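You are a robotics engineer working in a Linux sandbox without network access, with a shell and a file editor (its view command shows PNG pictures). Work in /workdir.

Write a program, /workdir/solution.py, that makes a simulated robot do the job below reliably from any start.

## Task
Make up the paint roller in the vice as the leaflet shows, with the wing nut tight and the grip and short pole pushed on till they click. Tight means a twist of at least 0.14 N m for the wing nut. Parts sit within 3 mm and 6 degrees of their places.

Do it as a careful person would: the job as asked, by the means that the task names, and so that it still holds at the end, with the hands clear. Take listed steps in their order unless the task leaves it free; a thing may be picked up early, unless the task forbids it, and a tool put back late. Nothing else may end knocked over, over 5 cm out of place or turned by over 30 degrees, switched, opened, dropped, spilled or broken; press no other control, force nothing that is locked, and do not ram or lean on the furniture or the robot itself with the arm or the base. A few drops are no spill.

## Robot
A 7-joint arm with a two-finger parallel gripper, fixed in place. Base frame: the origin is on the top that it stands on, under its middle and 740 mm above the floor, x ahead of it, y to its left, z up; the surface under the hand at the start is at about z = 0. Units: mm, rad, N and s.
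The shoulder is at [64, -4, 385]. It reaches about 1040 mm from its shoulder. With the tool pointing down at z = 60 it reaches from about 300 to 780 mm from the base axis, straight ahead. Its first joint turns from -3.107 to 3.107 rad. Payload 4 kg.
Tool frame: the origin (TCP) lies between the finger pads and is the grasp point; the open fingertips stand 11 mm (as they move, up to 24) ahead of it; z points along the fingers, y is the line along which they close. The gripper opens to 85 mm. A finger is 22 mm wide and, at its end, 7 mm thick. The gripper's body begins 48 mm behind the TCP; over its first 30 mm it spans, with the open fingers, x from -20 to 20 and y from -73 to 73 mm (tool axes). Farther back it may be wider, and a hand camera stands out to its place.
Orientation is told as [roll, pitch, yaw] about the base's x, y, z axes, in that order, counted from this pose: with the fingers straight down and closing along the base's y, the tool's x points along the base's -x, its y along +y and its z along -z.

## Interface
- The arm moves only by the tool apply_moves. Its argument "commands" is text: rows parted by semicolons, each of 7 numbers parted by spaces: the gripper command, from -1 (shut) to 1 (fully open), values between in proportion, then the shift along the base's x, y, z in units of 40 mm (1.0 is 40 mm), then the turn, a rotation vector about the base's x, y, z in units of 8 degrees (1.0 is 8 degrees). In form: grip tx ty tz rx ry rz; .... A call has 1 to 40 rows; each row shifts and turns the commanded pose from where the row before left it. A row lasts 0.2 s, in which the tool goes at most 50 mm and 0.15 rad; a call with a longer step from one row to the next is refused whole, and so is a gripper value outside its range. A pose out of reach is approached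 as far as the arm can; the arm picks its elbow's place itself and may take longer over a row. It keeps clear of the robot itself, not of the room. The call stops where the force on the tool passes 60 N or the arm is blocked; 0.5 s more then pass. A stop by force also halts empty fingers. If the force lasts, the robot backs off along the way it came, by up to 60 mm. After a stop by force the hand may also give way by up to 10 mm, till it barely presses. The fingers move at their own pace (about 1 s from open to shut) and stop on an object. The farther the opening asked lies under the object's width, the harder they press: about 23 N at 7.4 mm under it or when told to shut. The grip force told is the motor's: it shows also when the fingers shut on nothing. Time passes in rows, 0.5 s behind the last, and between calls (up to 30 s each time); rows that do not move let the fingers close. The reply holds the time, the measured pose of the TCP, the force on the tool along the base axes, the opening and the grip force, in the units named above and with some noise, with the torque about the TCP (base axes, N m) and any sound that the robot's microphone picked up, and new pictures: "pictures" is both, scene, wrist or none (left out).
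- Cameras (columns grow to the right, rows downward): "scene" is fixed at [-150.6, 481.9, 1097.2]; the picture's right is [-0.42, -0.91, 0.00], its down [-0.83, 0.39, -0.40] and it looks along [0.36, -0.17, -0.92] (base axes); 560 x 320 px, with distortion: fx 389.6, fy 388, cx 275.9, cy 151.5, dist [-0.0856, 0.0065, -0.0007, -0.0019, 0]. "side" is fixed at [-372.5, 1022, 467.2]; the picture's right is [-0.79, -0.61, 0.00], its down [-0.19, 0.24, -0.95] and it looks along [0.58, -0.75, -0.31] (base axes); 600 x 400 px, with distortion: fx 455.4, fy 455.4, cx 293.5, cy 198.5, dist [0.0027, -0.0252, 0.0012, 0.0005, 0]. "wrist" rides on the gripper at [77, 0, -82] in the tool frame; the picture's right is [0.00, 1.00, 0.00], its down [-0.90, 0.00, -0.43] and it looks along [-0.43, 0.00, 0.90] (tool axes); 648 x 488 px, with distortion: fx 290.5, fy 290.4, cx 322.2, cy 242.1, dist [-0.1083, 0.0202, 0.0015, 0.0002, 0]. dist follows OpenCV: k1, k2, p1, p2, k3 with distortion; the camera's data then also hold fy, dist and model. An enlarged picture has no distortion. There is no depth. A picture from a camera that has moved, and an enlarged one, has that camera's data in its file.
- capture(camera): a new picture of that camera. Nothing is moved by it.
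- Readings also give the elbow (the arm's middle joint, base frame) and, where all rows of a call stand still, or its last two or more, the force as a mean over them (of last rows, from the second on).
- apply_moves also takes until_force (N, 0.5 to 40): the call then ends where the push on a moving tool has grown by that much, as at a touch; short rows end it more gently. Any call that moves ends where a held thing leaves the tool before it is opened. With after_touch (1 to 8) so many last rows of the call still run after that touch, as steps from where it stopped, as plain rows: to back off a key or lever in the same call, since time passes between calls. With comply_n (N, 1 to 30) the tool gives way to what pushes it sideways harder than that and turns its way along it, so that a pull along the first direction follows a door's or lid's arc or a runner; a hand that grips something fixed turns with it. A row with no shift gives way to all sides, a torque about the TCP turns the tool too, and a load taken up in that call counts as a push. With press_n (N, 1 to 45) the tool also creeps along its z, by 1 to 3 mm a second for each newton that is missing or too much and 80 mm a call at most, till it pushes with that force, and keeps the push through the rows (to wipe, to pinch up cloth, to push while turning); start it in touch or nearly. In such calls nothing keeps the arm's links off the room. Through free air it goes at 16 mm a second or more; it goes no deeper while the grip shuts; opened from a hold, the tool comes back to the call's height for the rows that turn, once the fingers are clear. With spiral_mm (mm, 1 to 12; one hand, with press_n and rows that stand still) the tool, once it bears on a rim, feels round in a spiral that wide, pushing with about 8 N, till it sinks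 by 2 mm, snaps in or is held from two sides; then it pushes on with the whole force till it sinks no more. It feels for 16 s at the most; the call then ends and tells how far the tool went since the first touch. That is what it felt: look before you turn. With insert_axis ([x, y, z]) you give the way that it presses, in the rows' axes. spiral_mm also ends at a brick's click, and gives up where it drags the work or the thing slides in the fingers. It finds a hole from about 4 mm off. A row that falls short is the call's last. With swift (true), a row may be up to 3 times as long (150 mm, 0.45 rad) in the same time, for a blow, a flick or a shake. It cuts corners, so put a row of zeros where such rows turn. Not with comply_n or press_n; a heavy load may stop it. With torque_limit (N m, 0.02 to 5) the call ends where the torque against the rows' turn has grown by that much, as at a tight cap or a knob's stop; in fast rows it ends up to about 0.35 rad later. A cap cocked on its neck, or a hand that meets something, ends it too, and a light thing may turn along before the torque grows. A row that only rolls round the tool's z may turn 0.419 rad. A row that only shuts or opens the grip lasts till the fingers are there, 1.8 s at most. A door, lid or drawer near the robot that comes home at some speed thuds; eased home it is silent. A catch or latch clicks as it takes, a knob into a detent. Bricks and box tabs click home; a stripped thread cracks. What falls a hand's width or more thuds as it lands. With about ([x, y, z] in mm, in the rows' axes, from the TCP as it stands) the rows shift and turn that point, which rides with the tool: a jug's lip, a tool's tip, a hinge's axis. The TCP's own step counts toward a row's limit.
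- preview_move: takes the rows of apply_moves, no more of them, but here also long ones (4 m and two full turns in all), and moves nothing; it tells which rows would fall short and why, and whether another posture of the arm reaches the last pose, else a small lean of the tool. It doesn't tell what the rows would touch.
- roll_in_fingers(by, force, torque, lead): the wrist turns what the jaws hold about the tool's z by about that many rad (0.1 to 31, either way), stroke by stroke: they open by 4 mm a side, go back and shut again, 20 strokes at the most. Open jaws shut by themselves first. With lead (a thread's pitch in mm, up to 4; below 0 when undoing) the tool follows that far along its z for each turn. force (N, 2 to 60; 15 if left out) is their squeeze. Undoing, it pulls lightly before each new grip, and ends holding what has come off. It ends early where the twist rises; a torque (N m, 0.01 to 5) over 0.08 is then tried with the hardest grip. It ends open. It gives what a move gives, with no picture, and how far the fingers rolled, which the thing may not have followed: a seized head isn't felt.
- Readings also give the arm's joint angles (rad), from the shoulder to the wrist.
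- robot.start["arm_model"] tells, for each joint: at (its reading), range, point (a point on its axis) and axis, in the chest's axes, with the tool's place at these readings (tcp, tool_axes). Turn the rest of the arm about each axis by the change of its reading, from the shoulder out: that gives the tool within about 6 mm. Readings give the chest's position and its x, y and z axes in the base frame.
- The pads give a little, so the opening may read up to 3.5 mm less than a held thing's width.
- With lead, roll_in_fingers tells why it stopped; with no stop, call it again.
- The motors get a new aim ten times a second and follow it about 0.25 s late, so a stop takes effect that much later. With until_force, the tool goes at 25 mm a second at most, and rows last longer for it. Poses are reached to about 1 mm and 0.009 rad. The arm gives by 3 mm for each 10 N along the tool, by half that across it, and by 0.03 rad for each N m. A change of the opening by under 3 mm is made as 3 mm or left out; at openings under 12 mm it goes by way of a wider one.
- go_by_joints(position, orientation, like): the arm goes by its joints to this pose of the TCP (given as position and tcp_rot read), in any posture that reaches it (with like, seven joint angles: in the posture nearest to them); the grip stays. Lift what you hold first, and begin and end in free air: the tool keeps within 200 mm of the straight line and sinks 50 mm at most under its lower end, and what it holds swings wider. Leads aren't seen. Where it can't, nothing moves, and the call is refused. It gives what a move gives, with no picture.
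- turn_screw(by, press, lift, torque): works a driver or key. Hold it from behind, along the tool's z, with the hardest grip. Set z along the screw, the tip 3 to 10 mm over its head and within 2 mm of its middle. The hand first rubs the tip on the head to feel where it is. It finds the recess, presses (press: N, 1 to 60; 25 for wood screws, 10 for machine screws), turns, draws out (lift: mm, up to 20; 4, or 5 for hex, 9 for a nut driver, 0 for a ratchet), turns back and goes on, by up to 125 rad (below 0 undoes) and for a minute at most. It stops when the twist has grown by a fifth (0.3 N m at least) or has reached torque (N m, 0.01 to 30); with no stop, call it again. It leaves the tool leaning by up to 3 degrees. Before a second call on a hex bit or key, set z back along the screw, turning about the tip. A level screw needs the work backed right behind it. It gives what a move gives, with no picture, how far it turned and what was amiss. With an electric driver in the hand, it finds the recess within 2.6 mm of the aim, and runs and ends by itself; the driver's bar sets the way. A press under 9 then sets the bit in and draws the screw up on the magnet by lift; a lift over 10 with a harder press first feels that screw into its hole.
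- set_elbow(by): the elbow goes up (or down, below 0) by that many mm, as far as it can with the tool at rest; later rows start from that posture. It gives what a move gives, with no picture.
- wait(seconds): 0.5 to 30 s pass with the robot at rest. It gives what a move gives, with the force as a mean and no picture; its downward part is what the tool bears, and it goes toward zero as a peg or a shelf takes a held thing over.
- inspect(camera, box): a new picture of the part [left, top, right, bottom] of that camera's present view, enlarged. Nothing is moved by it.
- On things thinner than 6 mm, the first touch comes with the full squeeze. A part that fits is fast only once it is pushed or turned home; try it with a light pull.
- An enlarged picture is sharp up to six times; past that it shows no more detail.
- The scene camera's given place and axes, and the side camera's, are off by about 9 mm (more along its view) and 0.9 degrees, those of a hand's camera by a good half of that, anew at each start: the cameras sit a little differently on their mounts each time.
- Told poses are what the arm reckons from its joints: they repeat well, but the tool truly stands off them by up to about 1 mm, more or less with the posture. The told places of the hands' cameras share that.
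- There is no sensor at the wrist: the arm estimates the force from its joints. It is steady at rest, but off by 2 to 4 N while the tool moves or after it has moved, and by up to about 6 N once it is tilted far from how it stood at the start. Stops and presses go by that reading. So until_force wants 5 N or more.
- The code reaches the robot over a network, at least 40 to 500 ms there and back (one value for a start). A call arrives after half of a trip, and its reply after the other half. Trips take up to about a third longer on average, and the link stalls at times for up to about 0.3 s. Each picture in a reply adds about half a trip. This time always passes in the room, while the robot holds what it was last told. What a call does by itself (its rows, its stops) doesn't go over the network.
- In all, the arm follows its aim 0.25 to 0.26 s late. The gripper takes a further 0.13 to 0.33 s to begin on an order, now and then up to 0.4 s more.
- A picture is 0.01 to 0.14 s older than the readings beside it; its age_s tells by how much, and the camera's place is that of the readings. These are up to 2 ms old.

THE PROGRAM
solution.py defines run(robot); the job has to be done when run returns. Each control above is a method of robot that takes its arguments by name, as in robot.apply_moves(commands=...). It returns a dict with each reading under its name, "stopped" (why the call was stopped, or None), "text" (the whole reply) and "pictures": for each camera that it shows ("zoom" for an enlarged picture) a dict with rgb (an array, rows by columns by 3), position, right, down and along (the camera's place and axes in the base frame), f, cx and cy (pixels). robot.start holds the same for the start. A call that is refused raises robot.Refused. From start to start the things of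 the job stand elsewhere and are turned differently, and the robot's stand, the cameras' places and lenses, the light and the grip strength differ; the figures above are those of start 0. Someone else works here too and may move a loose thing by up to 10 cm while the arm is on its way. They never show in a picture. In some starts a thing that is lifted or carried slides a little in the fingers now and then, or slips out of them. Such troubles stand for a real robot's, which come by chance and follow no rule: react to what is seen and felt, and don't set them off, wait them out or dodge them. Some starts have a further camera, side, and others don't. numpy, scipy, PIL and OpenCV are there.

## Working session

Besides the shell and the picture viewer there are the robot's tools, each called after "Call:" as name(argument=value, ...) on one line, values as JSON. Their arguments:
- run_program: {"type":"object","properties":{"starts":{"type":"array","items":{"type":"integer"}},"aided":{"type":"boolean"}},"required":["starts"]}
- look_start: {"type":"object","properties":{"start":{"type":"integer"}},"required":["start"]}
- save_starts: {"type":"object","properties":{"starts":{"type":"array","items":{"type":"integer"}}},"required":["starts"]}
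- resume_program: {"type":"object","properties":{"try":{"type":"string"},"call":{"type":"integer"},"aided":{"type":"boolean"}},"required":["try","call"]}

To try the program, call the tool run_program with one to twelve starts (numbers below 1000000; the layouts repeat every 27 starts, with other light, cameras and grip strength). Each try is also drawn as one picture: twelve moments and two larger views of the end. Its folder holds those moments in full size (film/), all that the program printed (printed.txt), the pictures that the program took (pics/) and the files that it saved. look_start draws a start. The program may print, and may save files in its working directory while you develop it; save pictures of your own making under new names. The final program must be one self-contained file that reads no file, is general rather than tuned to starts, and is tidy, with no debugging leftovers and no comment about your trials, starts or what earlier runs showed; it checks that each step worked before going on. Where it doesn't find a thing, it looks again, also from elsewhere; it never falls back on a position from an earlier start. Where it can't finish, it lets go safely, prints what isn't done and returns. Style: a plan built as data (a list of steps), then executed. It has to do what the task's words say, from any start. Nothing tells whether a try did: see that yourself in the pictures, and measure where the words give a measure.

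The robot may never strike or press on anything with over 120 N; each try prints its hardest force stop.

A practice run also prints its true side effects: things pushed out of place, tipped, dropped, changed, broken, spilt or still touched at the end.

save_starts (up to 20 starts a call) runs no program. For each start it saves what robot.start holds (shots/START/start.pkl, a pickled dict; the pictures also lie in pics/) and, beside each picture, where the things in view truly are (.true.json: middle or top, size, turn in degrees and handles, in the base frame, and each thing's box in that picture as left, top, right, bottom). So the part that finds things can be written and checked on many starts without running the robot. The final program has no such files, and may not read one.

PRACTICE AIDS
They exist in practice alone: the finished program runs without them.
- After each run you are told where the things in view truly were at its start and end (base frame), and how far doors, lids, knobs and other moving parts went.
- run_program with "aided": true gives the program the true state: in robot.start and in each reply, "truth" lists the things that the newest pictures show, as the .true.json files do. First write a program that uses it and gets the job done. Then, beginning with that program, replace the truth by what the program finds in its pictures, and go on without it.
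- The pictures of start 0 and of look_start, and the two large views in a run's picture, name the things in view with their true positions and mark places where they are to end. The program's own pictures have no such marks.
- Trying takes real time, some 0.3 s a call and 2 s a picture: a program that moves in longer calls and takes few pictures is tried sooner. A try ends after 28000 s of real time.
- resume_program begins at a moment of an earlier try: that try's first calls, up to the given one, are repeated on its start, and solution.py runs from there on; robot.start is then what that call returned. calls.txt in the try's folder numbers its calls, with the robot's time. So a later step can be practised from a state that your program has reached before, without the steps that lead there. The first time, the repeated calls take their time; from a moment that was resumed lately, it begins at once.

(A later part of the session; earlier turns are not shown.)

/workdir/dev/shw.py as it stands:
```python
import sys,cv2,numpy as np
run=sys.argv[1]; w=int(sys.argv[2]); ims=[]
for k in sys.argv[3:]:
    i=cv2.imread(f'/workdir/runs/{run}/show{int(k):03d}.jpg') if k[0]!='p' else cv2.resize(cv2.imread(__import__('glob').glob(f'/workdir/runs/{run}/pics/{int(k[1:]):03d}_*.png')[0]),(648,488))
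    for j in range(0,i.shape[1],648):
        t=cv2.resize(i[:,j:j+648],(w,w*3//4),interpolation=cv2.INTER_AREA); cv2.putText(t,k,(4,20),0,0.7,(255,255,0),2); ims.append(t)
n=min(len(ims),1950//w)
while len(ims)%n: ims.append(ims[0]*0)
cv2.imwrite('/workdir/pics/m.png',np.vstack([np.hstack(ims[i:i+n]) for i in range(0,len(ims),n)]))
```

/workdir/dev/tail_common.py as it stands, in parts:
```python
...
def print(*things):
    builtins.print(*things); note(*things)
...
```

```bash
cd /workdir && for s in 57 59; do sed -n '/step 9/,$p' runs/030_start$s/log.txt | cut -c1-190 | grep -v "^\[[0-9]*s c[0-9]*\] $" | head -16; done; sed -n '/step 5/,/step 6/p' runs/030_start65/log.txt | cut -c1-200; sed -n '/step 7/,/step 8/p' runs/030_start64/log.txt | cut -c1-200 | grep -v press
```

```text
[1135s c457] ==== step 9 push the grip on till it clicks t 1199.6
[1137s c457] take grip [[  1.    -0.    -0.  ] [-51.    -0.    10.72]] [ 0.    0.   66.85] 0.77
[1140s c463] confirm grip [200.51 306.8   29.99] [-0.14  0.17 -0.01] 0.0 0.67
          show 25 [200.51 306.8   29.99] [([201.0, 308.0, 30.0], -177.0, 90)]
[1144s c470] shut 28.8 [0.   0.11 0.01] [-0.96 -3.06  0.5 ]
[1146s c472] bring 0.15 [310.01 390.92 147.18]
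[1147s c474]     go_by_joints the held thing left the tool; the commanded pose is now the measured o thud [309.6, 274.2, 179.6] [-1.9, -1.3, 0.0]
[1147s c474] Trouble, trying to push the grip on till it clicks: a move ended early: the held thing left the tool; the commanded pose is now the measured one.
[1154s c484] seat grip [-0.22 -0.27 44.97] [-0.01 -1.   -0.  ] 0.2
          show 26 [308.77 283.45 146.66] []
[1209s c516] examine pole [405.95 153.11  30.  ] [ 0. -1.  0.] 0.65 [0.64, 0.37, 0.36, 0.25, 0.21, 0.18]
          show 27 [405.95 153.11  30.  ] [([406.0, 155.0, 30.0], -180.0, 90)]
[1234s c523] examine grip [369.82 291.43  14.51] [-0.25 -0.97  0.02] 0.68 [0.68, 0.68, 0.29, 0.28, 0.22, 0.22]
          show 28 [369.82 291.43  14.51] [([370.0, 292.0, 15.0], 167.0, 89)]
[1240s c523] Trouble, trying to push the grip on till it clicks: the hand cannot get at the grip.
[1242s c523] Trouble, trying to push the grip on till it clicks: the hand cannot get at the grip.
[1142s c447] ==== step 9 push the grip on till it clicks t 1183.4
[1144s c447] take grip [[  1.    -0.    -0.  ] [-51.    -0.    10.72]] [ 6.31  0.01 70.77] 1.39
[1148s c453] confirm grip [200.69 207.19  30.22] [ 0.17 -0.05  0.22] 0.0 0.72
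          show 25 [200.69 207.19  30.22] [([201.0, 208.0, 30.0], -177.0, 90)]
[1152s c462] shut 28.3 [-0.32 -0.21 -0.07] [-0.65  0.46 -0.99]
[1154s c464] bring 0.4 [309.68 291.57 146.83]
[1155s c465]     go_by_joints the held thing left the tool; the commanded pose is now the measured o thud [275.4, 182.5, 201.9] [2.0, -2.8, 0.9]
[1155s c465] Trouble, trying to push the grip on till it clicks: a move ended early: the held thing left the tool; the commanded pose is now the measured one.
[1161s c473] seat grip [-0.19  0.02 33.55] [-0.01 -1.   -0.  ] 0.26
          show 26 [309.15 195.52 146.81] []
[1219s c505] examine pole [405.7   54.28  30.  ] [ 0. -1.  0.] 0.77 [0.77, 0.43, 0.39, 0.35, 0.34, 0.34]
          show 27 [405.7   54.28  30.  ] [([406.0, 55.0, 30.0], -180.0, 90)]
[1243s c513] examine grip [236.7  249.49  14.51] [-0.05 -1.    0.02] 0.64 [0.64, 0.42, 0.4, 0.39, 0.37, 0.34]
          show 28 [236.7  249.49  14.51] [([237.0, 250.0, 15.0], -1.0, 89)]
[1253s c513] Trouble, trying to push the grip on till it clicks: the hand cannot get at the grip.
[1257s c513] Trouble, trying to push the grip on till it clicks: the hand cannot get at the grip.
[813s c198] ==== step 5 put the sleeve on the lower hub t 571.5
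[818s c198] take sleeve [[ -0.   -0.   -1. ] [ -0.   -0.  141.6]] [ 0.    0.   65.34] 0.99
[824s c205] confirm sleeve [141.58 429.15  75.02] [0.02 0.15 0.02] 0.0 0.85
          show 15 [141.58 429.15  75.02] []
[828s c213] shut 53.6 [ 0.42 -0.26 -0.28] [0.43 0.   0.5 ]
[831s c215] bring 0.34 [309.79 450.35  73.45]
[849s c220] in hand sleeve [ 0.12 -0.35  0.15] [-0.2   0.14  0.  ] [0.06 0.   0.  ] 0.36 0.41
          show 16 [309.76 450.06 345.08] []
[849s c220] 
[849s c220] Trouble, trying to put the sleeve on the lower hub: the sleeve does not show in the fingers as it should.
[856s c224]     go_by_joints the held thing left the tool; the commanded pose is now the measured o None [62.6, 512.8, 216.0] [-0.7, 0.2, 0.2]
[856s c224] 
[856s c224] Trouble, trying to put the sleeve on the lower hub: a move ended early: the held thing left the tool; the commanded pose is now the measured one.
[871s c232] seat sleeve [ 8.92  8.94 20.1 ] [ 0. -0.  1.] 0.35
          show 17 [318.9  459.22 168.56] []
[935s c264] examine sleeve [ 54.19 493.65  75.  ] [0. 0. 1.] 0.78 [0.78]
          show 18 [ 54.19 493.65  75.  ] []
[976s c273] examine pole [404.65 103.95  30.  ] [ 0. -1.  0.] 0.69 [0.51, 0.4, 0.35, 0.3, 0.28, 0.27]
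          show 19 [404.65 103.95  30.  ] []
[998s c281] examine grip [200.52 257.12  30.  ] [ 0. -1.  0.] 0.78 [0.78, 0.36, 0.36, 0.35, 0.33, 0.32]
          show 20 [200.52 257.12  30.  ] []
[1008s c289] examine upper hub [364.14 657.28  14.  ] [ 0. -0. -1.] 0.82 [0.82, 0.27, 0.26, 0.25, 0.25, 0.24]
          show 21 [364.14 657.28  14.  ] []
[1029s c297] examine wing nut [336.08 544.73   7.  ] [-0.67  0.75  0.  ] 0.59 [0.59, 0.59, 0.39, 0.35, 0.26, 0.24]
          show 22 [336.08 544.73   7.  ] []
[1033s c297] take sleeve [[ -0.   -0.   -1. ] [ -0.   -0.  141.6]] [ 0.    0.   65.34] 0.89
[1039s c303] confirm sleeve [ 54.23 493.7   75.15] [0.04 0.05 0.15] 0.0 0.83
          show 23 [ 54.23 493.7   75.15] []
[1043s c312] shut 52.4 [-0.27  0.22  0.05] [ 0.05 -0.2   2.02]
[1045s c314] bring 0.31 [309.79 450.35  73.45]
[1050s c318] in hand sleeve [-0.14  0.03 -0.42] [ 0.54 -0.01 -0.  ] [-0.03 -0.   -0.  ] 0.5 0.69
          show 24 [310.63 450.1  346.49] []
[1052s c321]    press 183.27 [0.8 0.6 0.2] [ -0.75  -0.01 183.27]
[1065s c325]     apply_moves stopped in row 6: the force on the tool changed by as much as was aske None [310.1, 450.2, 214.7] [0.0, -1.6, 2.5]
[1065s c325]    press 0.07 [-0.01 -2.39  7.07] [-0.62 -0.    0.07]
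[1065s c325] thread [0. 0. 0.] 0.07
[1073s c333] seat sleeve [-1.24  1.39 -0.06] [ 0.01 -0.01  1.  ] 0.68
          show 25 [308.98 450.92 148.4 ] []
[1073s c333] ==== step 6 put the upper hub in the sleeve t 928.0
[902s c278] ==== step 7 put the wing nut on the axle t 752.6
[908s c278] take wing nut [[  0.87  -0.     0.5 ] [-17.43  -0.    13.9 ]] [ 0.    0.   49.48] 2.68
[920s c287] confirm wing nut [439.82  28.06   6.8 ] [ 0.12 -0.9  -0.2 ] 0.0 0.69
          show 21 [439.82  28.06   6.8 ] [([440.0, 32.0, 7.0], 171.0, 90)]
[924s c296] shut 35.9 [ 0.03 -0.16  0.19] [ 0.94 -0.39  0.73]
[926s c298] 
[926s c298] Trouble, trying to put the wing nut on the axle: the wing nut cannot be mounted as it is held.
[943s c302] hop refused [ 0.09  0.68  0.15  1.75  1.67 -0.2  -1.28] [ 0.52  0.78  0.07  1.48  0.99  0.53 -1.99] [724.3  26.4 233.2] [739.25 188.32 253.05]
[955s c318] take wing nut [[  1.   -0.   -0. ] [-13.2  -0.   18.5]] [ 0.    0.   49.05] 1.72
[959s c324] confirm wing nut [408.09 340.73   6.86] [-1.79 -1.31 -0.14] 0.31 0.63
          show 22 [408.09 340.73   6.86] [([408.0, 339.0, 7.0], 0.0, 90)]
[959s c324] 
[959s c324] Trouble, trying to put the wing nut on the axle: the wing nut lies a little differently now.
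[963s c324] take wing nut [[  1.   -0.   -0. ] [-15.2   0.   18.5]] [ 0.    0.   48.95] 1.55
[966s c329] confirm wing nut [408.06 341.11   6.73] [-0.03  0.38 -0.13] 0.31 0.62
          show 23 [408.06 341.11   6.73] [([408.0, 339.0, 7.0], 0.0, 90)]
[969s c337] touch [ 0.08 -0.06 -3.93] [-1.04 -0.04  4.96]
[969s c338] touch [ 0.08 -0.06 -3.93] [-1.05 -0.05  4.97]
[971s c341] shut 35.5 [ 0.05 -0.68  2.03] [1.32 1.46 3.64]
[972s c343] bring 2.62 [572.75 134.02 238.09]
[977s c348] in hand wing nut [ 0.13 -0.33  0.17] [-2.29  0.21 -0.51] [-0.08 -0.04 -0.  ] 0.76 0.74
          show 24 [572.93 133.6  278.23] [([573.0, 133.0, 281.0], 42.0, 1)]
[979s c352]     apply_moves stopped in row 9: the force on the tool changed by as much as was aske None [565.0, 147.5, 264.1] [-1.6, 0.8, -0.3]
[979s c353]     apply_moves stopped in row 4: the force on the tool changed by as much as was aske None [564.9, 147.8, 263.7] [-1.9, 1.4, -0.6]
[980s c354] thread [0. 0. 0.] 0.38
[993s c362] seat wing nut [-0.37  0.78  0.72] [-0. -0.  1.] 0.7
          show 25 [573.01 134.82 246.86] [([573.0, 134.0, 249.0], 46.0, 0)]
[993s c362] ==== step 8 tighten the wing nut t 916.8
```

```bash
cd /workdir && python3 dev/shw.py 030_start65 640 16 24 17 && cp pics/m.png pics/m1.png && python3 - <<'EOF'
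import cv2,numpy as np
a=[cv2.resize(cv2.imread(f'/workdir/runs/030_start{s}/show028.jpg'),(960,361)) for s in (57,59)]
cv2.imwrite('/workdir/pics/m.png',np.vstack([cv2.imread('/workdir/pics/m1.png'),np.hstack(a)]))
EOF
```

```text
(no output)
```

View /workdir/pics/m.png

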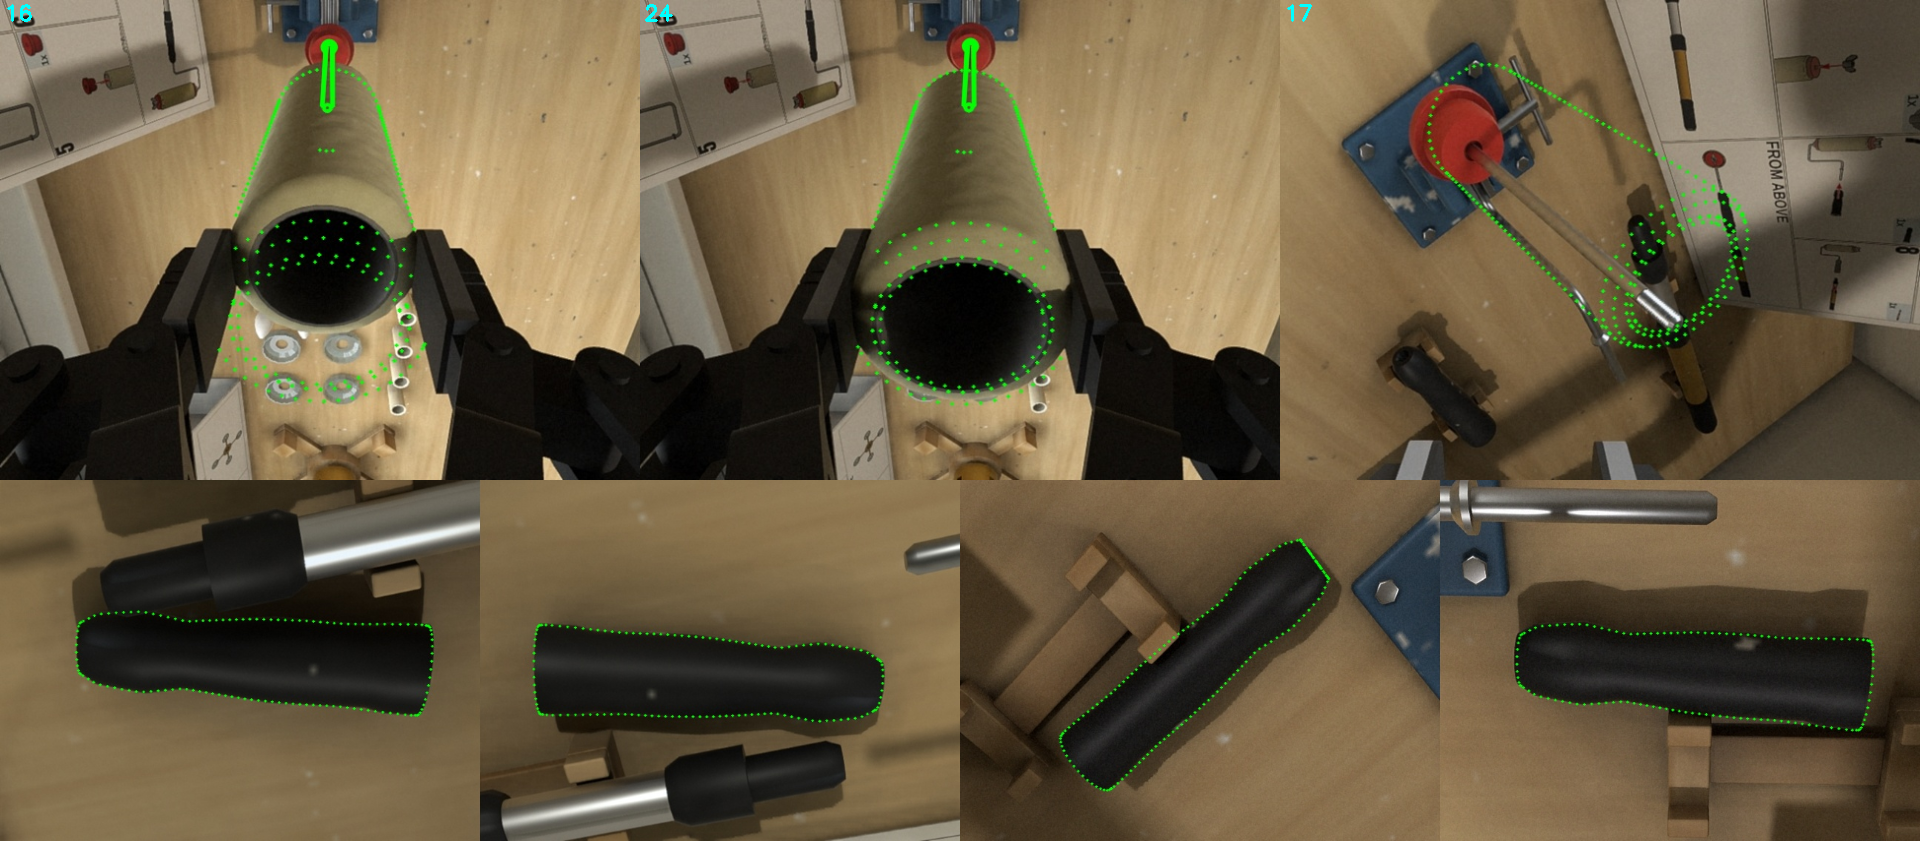

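```bash
cd /workdir && python3 - <<'EOF'
import glob,re,numpy as np
for f in sorted(glob.glob('runs/0[23]*/log.txt')):
    if f<'runs/022': continue
    for l in open(f):
        if '] in hand' in l:
            v=re.findall(r'\[([-\d. e]+)\]',l)
            if len(v)<2: continue
            a,b=[np.array(x.split(),float) for x in v[:2]]
            if np.linalg.norm(a)>1.9 or np.abs(b).max()>4: print(f[5:16],l.strip()[:150])
        if 'left the tool' in l and 'Trouble' in l or 'not in the fingers' in l: print(f[5:16],l.strip()[:130])
EOF
```

```text
022_start0/ [323s c137] in hand spacer [ 0.91  0.11 -2.  ] [-0.05 -2.13  0.05] [-0.16 -0.04 -0.  ] 0.7 0.82
022_start0/ [372s c184] in hand spacer [ 0.66 -0.03 -2.28] [ 0.11 -2.7  -0.1 ] [-0.28 -0.07 -0.01] 0.68 0.6
022_start0/ [381s c193] in hand spacer [-0.69  0.02  2.57] [-0.14  3.6   0.13] [-0.33 -0.09 -0.01] 0.77 0.78
022_start0/ [594s c343] in hand wing nut [-0.13 -0.1  -0.46] [-0.35 -4.45 -0.89] [-0.34 -0.09 -0.  ] 0.89 0.64
022_start0/ [927s c541] in hand pole [-1.4   0.4  -1.33] [ 0.01 -1.32 -0.42] [0. 0. 0.] 0.0 0.59
022_start3/ [596s c343] Trouble, trying to put the wing nut on the axle: the wing nut is not in the fingers.
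022_start4/ [503s c298] in hand wing nut [0.14 0.02 1.05] [-0.95 -0.64  4.09] [ 0.23  0.06 -0.  ] 0.61 0.66
024_start1/ [681s c154] in hand spacer [ 1.53  0.16 -1.95] [-0.11  0.13  0.11] [-0.29 -0.17 -0.  ] 0.78 0.73
024_start1/ [1199s c408] in hand sleeve [-1.52  0.23  1.4 ] [ 0.26  0.06 -0.01] [-0.47 -0.46  0.  ] 0.82 0.44
024_start1/ [1276s c486] in hand wing nut [ 0.61  0.15 -1.9 ] [-0.43 -0.64  0.1 ] [0.01 0.01 0.  ] 0.35 0.6
024_start10 [941s c366] Trouble, trying to put the upper hub in the sleeve: a move ended early: the held thing left the tool; the commanded po
024_start7/ [676s c140] in hand spacer [ 0.85 -0.16 -1.71] [ 0.1   0.57 -0.11] [0.08 0.02 0.  ] 0.8 0.67
024_start7/ [865s c292] Trouble, trying to put the lower hub on the axle: a move ended early: the held thing left the tool; the commanded pose
024_start8/ [1162s c538] in hand pole [-0.01  0.14 -3.18] [ 0.03 -2.15 -0.15] [0. 0. 0.] 0.0 0.6
024_start9/ [930s c350] in hand sleeve [-1.59  0.45  1.94] [-0.11 -4.13 -0.02] [ 0.1  -0.06  0.  ] 0.62 0.44
024_start9/ [1036s c428] in hand wing nut [-1.4   0.46  2.2 ] [-0.73 -2.86 -0.42] [0.95 0.54 0.01] 0.51 0.6
025_start29 [1207s c283] in hand lower hub [-0.35  0.02  0.04] [ 0.16 15.22 -0.22] [-0.5  -0.9   0.01] 0.56 0.82
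025_start29 [1372s c399] in hand wing nut [-0.08 -0.1  -2.93] [ 0.09  3.74 -3.  ] [-0.09 -0.03 -0.  ] 0.69 0.74
025_start33 [1235s c286] Trouble, trying to put the lower hub on the axle: a move ended early: stopped in row 7: the held thing left the tool;
025_start34 [861s c177] Trouble, trying to put the lower hub on the axle: the lower hub is not in the fingers as it was.
025_start34 [1385s c348] in hand sleeve [ 0.12 -0.15  7.52] [ 0.13 -2.25  0.  ] [ 0.93  0.25 -0.  ] 0.67 0.47
026_start34 [482s c540] Trouble, trying to put the wing nut on the axle: a move ended early: the held thing left the tool; the commanded pose 
026_start34 [671s c647] Trouble, trying to put the wing nut on the axle: a move ended early: the held thing left the tool; the commanded pose 
030_start54 [1141s c454] in hand grip [-1.72  0.22 11.5 ] [ 0.12 -1.05 -0.79] [0. 0. 0.] 0.0 0.72
030_start55 [1157s c340] in hand upper hub [ 1.41 -0.1   4.71] [ 0.27  3.31 -0.18] [ 0.64  0.38 -0.  ] 0.55 0.8
030_start55 [1207s c383] in hand wing nut [ 1.18 -0.48  0.66] [-1.4  -0.47 -4.6 ] [ 0. -0.  0.] 0.12 0.65
030_start57 [1147s c474] Trouble, trying to push the grip on till it clicks: a move ended early: the held thing left the tool; the commanded p
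030_start59 [1155s c465] Trouble, trying to push the grip on till it clicks: a move ended early: the held thing left the tool; the commanded p
030_start65 [856s c224] Trouble, trying to put the sleeve on the lower hub: a move ended early: the held thing left the tool; the commanded po
```

```bash
cd /workdir && wc -l src/*.py && cat src/a_head.py src/b_kin.py src/c_shapes.py
```

```text
  114 src/a_head.py
   64 src/b_kin.py
  153 src/c_shapes.py
  126 src/d_things.py
  113 src/e_sight.py
  253 src/f_arm.py
  170 src/g_top.py
   90 src/h_eyes.py
  265 src/i_scene.py
  157 src/j_grasp.py
  284 src/k_work.py
   46 src/z_plan.py
 1835 total
"""Make up the paint roller that is clamped in the vice.

Order of the leaflet: spacer, lower hub, sleeve, upper hub, wing nut, grip, pole.
Units are mm, rad and N. A frame is a 4 x 4 pose, in the robot's base unless said otherwise.
"""
import itertools
from dataclasses import dataclass, replace

import cv2
import numpy as np
from scipy.optimize import least_squares
from scipy.sparse.csgraph import dijkstra
from scipy.spatial.transform import Rotation

X, Y, UP = np.eye(3)
TOOL_DOWN = np.diag([-1.0, 1.0, -1.0])
inverse = np.linalg.inv


class Failed(Exception):
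    """A step did not work."""


# ---------------------------------------------------------------- geometry

def vec(*values):
    return np.array(values, float)


def length(v):
    return np.linalg.norm(v, axis=-1)


def unit(v):
    return v / np.maximum(length(v), 1e-9)[..., None]


def heading(angle):
    """Level unit vector at this angle from the base's x."""
    return vec(np.cos(angle), np.sin(angle), 0)


def bearing(v):
    return np.arctan2(v[1], v[0])


def around(count):
    return np.arange(count) * 2 * np.pi / count


def ring(radius, count):
    """No shift, and so many level shifts of this length."""
    return [0 * X] + [radius * heading(angle) for angle in around(count)]


def wrap(angle):
    return (angle + np.pi) % (2 * np.pi) - np.pi


def turn(rotation_vector):
    return Rotation.from_rotvec(np.array(rotation_vector, float)).as_matrix()


def turn_between(start, end):
    return Rotation.from_matrix(end @ np.swapaxes(start, -1, -2)).as_rotvec()


def axes_from(z, x):
    """Axes (columns) with this z and an x as near to the given one as can be."""
    z = unit(z)
    x = unit(x - z * np.dot(x, z))
    return np.stack([x, np.cross(z, x), z], -1)


def frame_at(position=(0, 0, 0), axes=np.eye(3)):
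    frame = np.zeros(np.broadcast_shapes(np.shape(position)[:-1], axes.shape[:-2]) + (4, 4))
    frame[..., :3, :3], frame[..., :3, 3], frame[..., 3, 3] = axes, position, 1
    return frame


def shifted(frame, shift):
    return frame_at(frame[..., :3, 3] + shift, frame[..., :3, :3])


def spun(frame, angle):
    """The frame turned about its own z."""
    return frame @ frame_at(axes=turn(np.multiply.outer(angle, UP)))


def out_of(frame, points):
    """Points given in a frame (or in each of a stack of frames), in the frame's parent."""
    origin = frame[:3, 3] if frame.ndim == 2 else frame[..., None, :3, 3]
    return np.asarray(points, float) @ np.swapaxes(frame[..., :3, :3], -1, -2) + origin


def into(frame, points):
    return (points - frame[:3, 3]) @ frame[:3, :3]


def between(start, end, step, angle):
    """Frames on the straight way from start to end, so far apart at most; start is left out."""
    shift, twist = end[:3, 3] - start[:3, 3], turn_between(start[:3, :3], end[:3, :3])
    count = max(1, int(np.ceil(max(length(shift) / step, length(twist) / angle))))
    share = np.arange(1, count + 1)[:, None] / count
    return frame_at(start[:3, 3] + share * shift, turn(share * twist) @ start[:3, :3])


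def along_lines(starts, ends, step):
    """Evenly spread points on line segments, and the segments' directions there."""
    counts = np.ceil(length(ends - starts) / step).astype(int)
    which = np.repeat(np.arange(len(counts)), counts)
    share = (np.arange(len(which)) - (np.cumsum(counts) - counts)[which] + 0.5) / counts[which]
    runs = (ends - starts)[which]
    return starts[which] + share[:, None] * runs, unit(runs)


# ---------------------------------------------------------------- kinematics

class Kinematics:
    """The arm's chain, from robot.start. All methods work on stacks of postures."""

    def __init__(self, start):
        model = start["arm_model"]
        self.zero = np.array(model["at"], float)
        self.limit = np.array(model["range"], float)
        chest = np.array(start["chest position"], float)
        self.points = np.array(model["point"], float) + chest
        self.axes = unit(np.array(model["axis"], float))
        self.tool = frame_at(model["tcp"] + chest, Rotation.from_matrix(np.transpose(model["tool_axes"])).as_matrix())
        self.points, self.axes, self.tool = (a[0] for a in self.chain(np.zeros((1, 7))))
        self.zero = np.zeros(7)
        self.shoulder = vec(*self.points[0, :2], self.points[1, 2])
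        self.upper, self.fore, self.hand = np.diff(np.r_[self.points[[1, 3, 5], 2], self.tool[2, 3]])

    def chain(self, q):
        """Points on the joints' axes, those axes, and the tool's frame."""
        rot, shift = np.tile(np.eye(3), (len(q), 1, 1)), np.zeros((len(q), 3))
        points, axes = [], []
        for point, axis, angle in zip(self.points, self.axes, (q - self.zero).T):
            points.append(rot @ point + shift)
            axes.append(rot @ axis)
            rot = rot @ turn(angle[:, None] * axis)
            shift = points[-1] - rot @ point
        return np.stack(points, 1), np.stack(axes, 1), frame_at(shift, rot) @ self.tool

    def follow(self, q, frame, rounds=3):
        """The postures nearest to q with the tool at this frame, and whether they get there."""
        for left in range(rounds, -1, -1):
            points, axes, tool = self.chain(q)
            tcp = tool[:, :3, 3]
            error = np.c_[(frame[..., :3, 3] - tcp) / 1000, turn_between(tool[:, :3, :3], frame[..., :3, :3])]
            if left:
                jac = np.concatenate([np.cross(axes, tcp[:, None] - points) / 1000, axes], -1)
                square = jac.transpose(0, 2, 1) @ jac + 1e-5 * np.eye(6)
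                q = q + np.clip((jac @ np.linalg.solve(square, error[..., None]))[..., 0], -0.5, 0.5)
        return q, np.abs(error).max(-1) < 0.002

    def solve(self, frame, swivel, flip):
        """Postures with the elbow swung by swivel from upright; flip (1 or -1) is the wrist's bend."""
        reach = frame[:3, 3] - self.hand * frame[:3, 2] - self.shoulder
        line, span = unit(reach), length(reach)
        along = (span ** 2 + self.upper ** 2 - self.fore ** 2) / (2 * span)
        out = turn(np.outer(swivel, line)) @ unit(UP - line * line[2])
        upper = unit(line * along + out * np.sqrt(max(self.upper ** 2 - along ** 2, 1.0)))
        q = np.zeros((len(swivel), 7))
        q[:, 0], q[:, 1] = bearing(upper.T), np.arccos(upper[:, 2])
        rot = turn(q[:, :1] * UP) @ turn(q[:, 1:2] * Y)
        for joint, link, sign in ((2, unit(reach - self.upper * upper), 1), (4, frame[None, :3, 2], flip)):
            local = (link[:, None] @ rot)[:, 0].T
            q[:, joint], q[:, joint + 1] = -bearing(sign * local), sign * np.arccos(np.clip(local[2], -1, 1))
            rot = rot @ turn(-q[:, joint, None] * UP) @ turn(q[:, joint + 1, None] * Y)
        rest = rot.transpose(0, 2, 1) @ frame[:3, :3] @ self.tool[:3, :3].T
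        q[:, 6] = -bearing(rest[:, :, 0].T)
        return self.follow(q, frame)

    def room(self, q):
        """How far each posture is from the nearest end of a joint's range."""
        return np.minimum(q - self.limit[:, 0], self.limit[:, 1] - q).min(-1)


# ---------------------------------------------------------------- shapes

def polygon_distance(corners, points):
    """Distance of points in a plane from a polygon; below 0 inside it."""
    sides = np.roll(corners, -1, 0) - corners
    du, dv = points[:, :1] - corners[:, 0], points[:, 1:] - corners[:, 1]
    share = np.clip((du * sides[:, 0] + dv * sides[:, 1]) / (sides ** 2).sum(1), 0, 1)
    distance = np.hypot(du - share * sides[:, 0], dv - share * sides[:, 1]).min(1)
    crossed = ((dv < 0) != (dv < sides[:, 1])) & (sides[:, 1] * (dv * sides[:, 0] - du * sides[:, 1]) > 0)
    return np.where(crossed.sum(1) % 2, -distance, distance)


class Turned:
    """A round solid about the z of its frame; the outline is a closed list of (radius, height)."""

    def __init__(self, outline, frame=np.eye(4)):
        self.outline, self.frame = np.array(outline, float), frame
        radii, heights = self.outline.T
        self.section = np.stack([np.where(radii > 0, radii, -1000), heights], 1)
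        self.low, self.high = vec(-radii.max(), -radii.max(), heights.min()), vec(radii.max(), radii.max(), heights.max())

    def distance(self, points):
        return polygon_distance(self.section, np.stack([length(points[:, :2]), points[:, 2]], 1))

    def edges(self, eye, step):
        """Points and directions on the sharp rims, and on the flanks as outlined from the eye."""
        sides = unit(np.roll(self.outline, -1, 0) - self.outline)
        bends = (sides * np.roll(sides, 1, 0)).sum(1)
        for (radius, height), end, (dr, dz), bend in zip(self.outline, np.roll(self.outline, -1, 0), sides, bends):
            if radius > 0 and bend < 0.9:
                angles = around(int(2 * np.pi * radius / step) + 4)
                rim = np.stack([np.cos(angles), np.sin(angles), 0 * angles], 1)
                yield radius * rim + height * UP, np.cross(UP, rim)
            graze = dz * radius + dr * (eye[2] - height)
            if radius > 0 and abs(graze) < abs(dz) * length(eye[:2]):
                angle = np.arccos(graze / (dz * length(eye[:2])))
                out = np.array([heading(bearing(eye) + angle), heading(bearing(eye) - angle)])
                yield along_lines(radius * out + height * UP, end[0] * out + end[1] * UP, step)


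class Slab:
    """A polygon in the xy plane of its frame, drawn out from z = low to z = high."""

    def __init__(self, outline, low, high, frame=np.eye(4)):
        self.outline, self.frame = np.array(outline, float), frame
        self.low, self.high = vec(*self.outline.min(0), low), vec(*self.outline.max(0), high)

    def distance(self, points):
        gaps = np.stack([polygon_distance(self.outline, points[:, :2]),
                         np.maximum(self.low[2] - points[:, 2], points[:, 2] - self.high[2])], 1)
        return length(np.maximum(gaps, 0)) + np.minimum(gaps.max(1), 0)

    def edges(self, eye, step):
        low, high = (np.insert(self.outline, 2, z, 1) for z in (self.low[2], self.high[2]))
        yield along_lines(np.r_[low, high, low], np.r_[np.roll(low, 1, 0), np.roll(high, 1, 0), high], step)


def box(xs, ys, zs):
    return Slab([(xs[0], ys[0]), (xs[1], ys[0]), (xs[1], ys[1]), (xs[0], ys[1])], *zs)


def rod(start, end, radius):
    run = vec(*end) - start
    return Turned([(0, 0), (radius, 0), (radius, length(run)), (0, length(run))],
                  frame_at(start, axes_from(run, vec(3, 2, 1))))


@dataclass(frozen=True, eq=False)
class Body:
    """Solids that belong together, at a place."""
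    solids: tuple
    step: float = 10.0      # the spacing of points on their edges
    frame: np.ndarray = None
    trim: float = 0.0       # how much smaller they are taken to be
    crisp: float = 1.0      # how well their edges show in pictures

    def at(self, frame):
        return replace(self, frame=frame)

    @property
    def middle(self):
        """The middle of its first solid."""
        solid = self.solids[0]
        return out_of(self.frame @ solid.frame, (solid.low + solid.high) / 2)

    def distance(self, points, within):
        """Distance of points (n x 3) from the body; exact where it is less than within."""
        nearest = np.full(len(points), np.inf)
        if not len(points):
            return nearest
        low, high = points.min(0), points.max(0)
        for solid in self.solids:
            frame = self.frame @ solid.frame
            middle, half = into(frame, (low + high) / 2), (high - low) / 2 @ np.abs(frame[:3, :3]) + within
            if (middle + half < solid.low).any() or (middle - half > solid.high).any():
                continue
            local = into(frame, points)
            out = np.maximum(solid.low - local, local - solid.high)
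            near = np.maximum(np.maximum(out[:, 0], out[:, 1]), out[:, 2]) < within
            if near.any():
                nearest[near] = np.minimum(nearest[near], solid.distance(local[near]))
        return nearest + self.trim

    def edges(self, eye):
        points, directions = [], []
        for solid in self.solids:
            frame = self.frame @ solid.frame
            for local, along in solid.edges(into(frame, eye), self.step):
                points.append(out_of(frame, local))
                directions.append(along @ frame[:3, :3].T)
        return np.concatenate(points), np.concatenate(directions)


def hidden(eye, points, bodies, caution=0.0):
    """Which points the bodies hide from the eye, or come within this angle of hiding."""
    steps = 0.8 * 1.27 ** np.arange(26)
    samples = (points[:, None] + unit(eye - points)[:, None] * steps[:, None]).reshape(-1, 3)
    nearest = np.min([body.distance(samples, caution * steps[-1]) for body in bodies], 0).reshape(-1, len(steps))
    return ((nearest < caution * steps - 0.15) & (steps < length(eye - points)[:, None])).any(1)


def balls_in(low, high, margin):
    """Balls (x, y, z, radius) that fill a box, and its corners, all grown by the margin."""
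    low, high = np.minimum(low, high), np.maximum(low, high)
    radius = (high - low).min() / 2
    spans = [np.linspace(a + radius, b - radius, 1 + int(np.ceil((b - a - 2 * radius) / (1.5 * radius) - 0.01)))
             for a, b in zip(low, high)]
    return ([(*centre, radius + margin) for centre in itertools.product(*spans)]
            + [(*corner, margin) for corner in itertools.product(*zip(low, high))])


def fingertip(opening):
    """How far the fingertips stand ahead of the TCP."""
    return np.interp(opening, [20, 36, 46, 54, 68, 85], [24, 23.5, 22, 20.6, 17.5, 11])


def hand_balls(opening):
    """The gripper and its camera as balls in the tool's frame."""
    tip, half, wide = fingertip(opening), opening / 2, 57 + opening * 0.19
    balls = [(0, 0, z, 46) for z in (-95, -120, -145, -170)]
    for low, high, margin in (((70, -13, -106), (96, 13, -80), 4), ((30, -45, -157), (73, 45, -137), 4),
                              ((30, -15, -137), (85, 15, -106), 4), ((-54, -19, -115), (-30, 19, -79), 4),
                              ((-20, -wide, -85), (20, wide, -48), 2)):
        balls += balls_in(low, high, margin)
    for side in (1, -1):
        balls += balls_in((-11, side * half, tip - 37), (11, side * (half + 7), tip), 0)
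        balls += [(x, side * half, tip - back, 0) for x, back in
                  ((0, 0), (-5.5, 0), (5.5, 0), *itertools.product((-11, 11), (6, 12, 18)))]
        balls += balls_in((-11, side * (half + 2), tip - 40), (11, side * (half + 17), tip - 17), 0)
        balls += balls_in((-18, side * half * 0.8, -52), (18, side * (half + wide + 17) / 2, tip - 42), 1)
    return np.array(balls)
```

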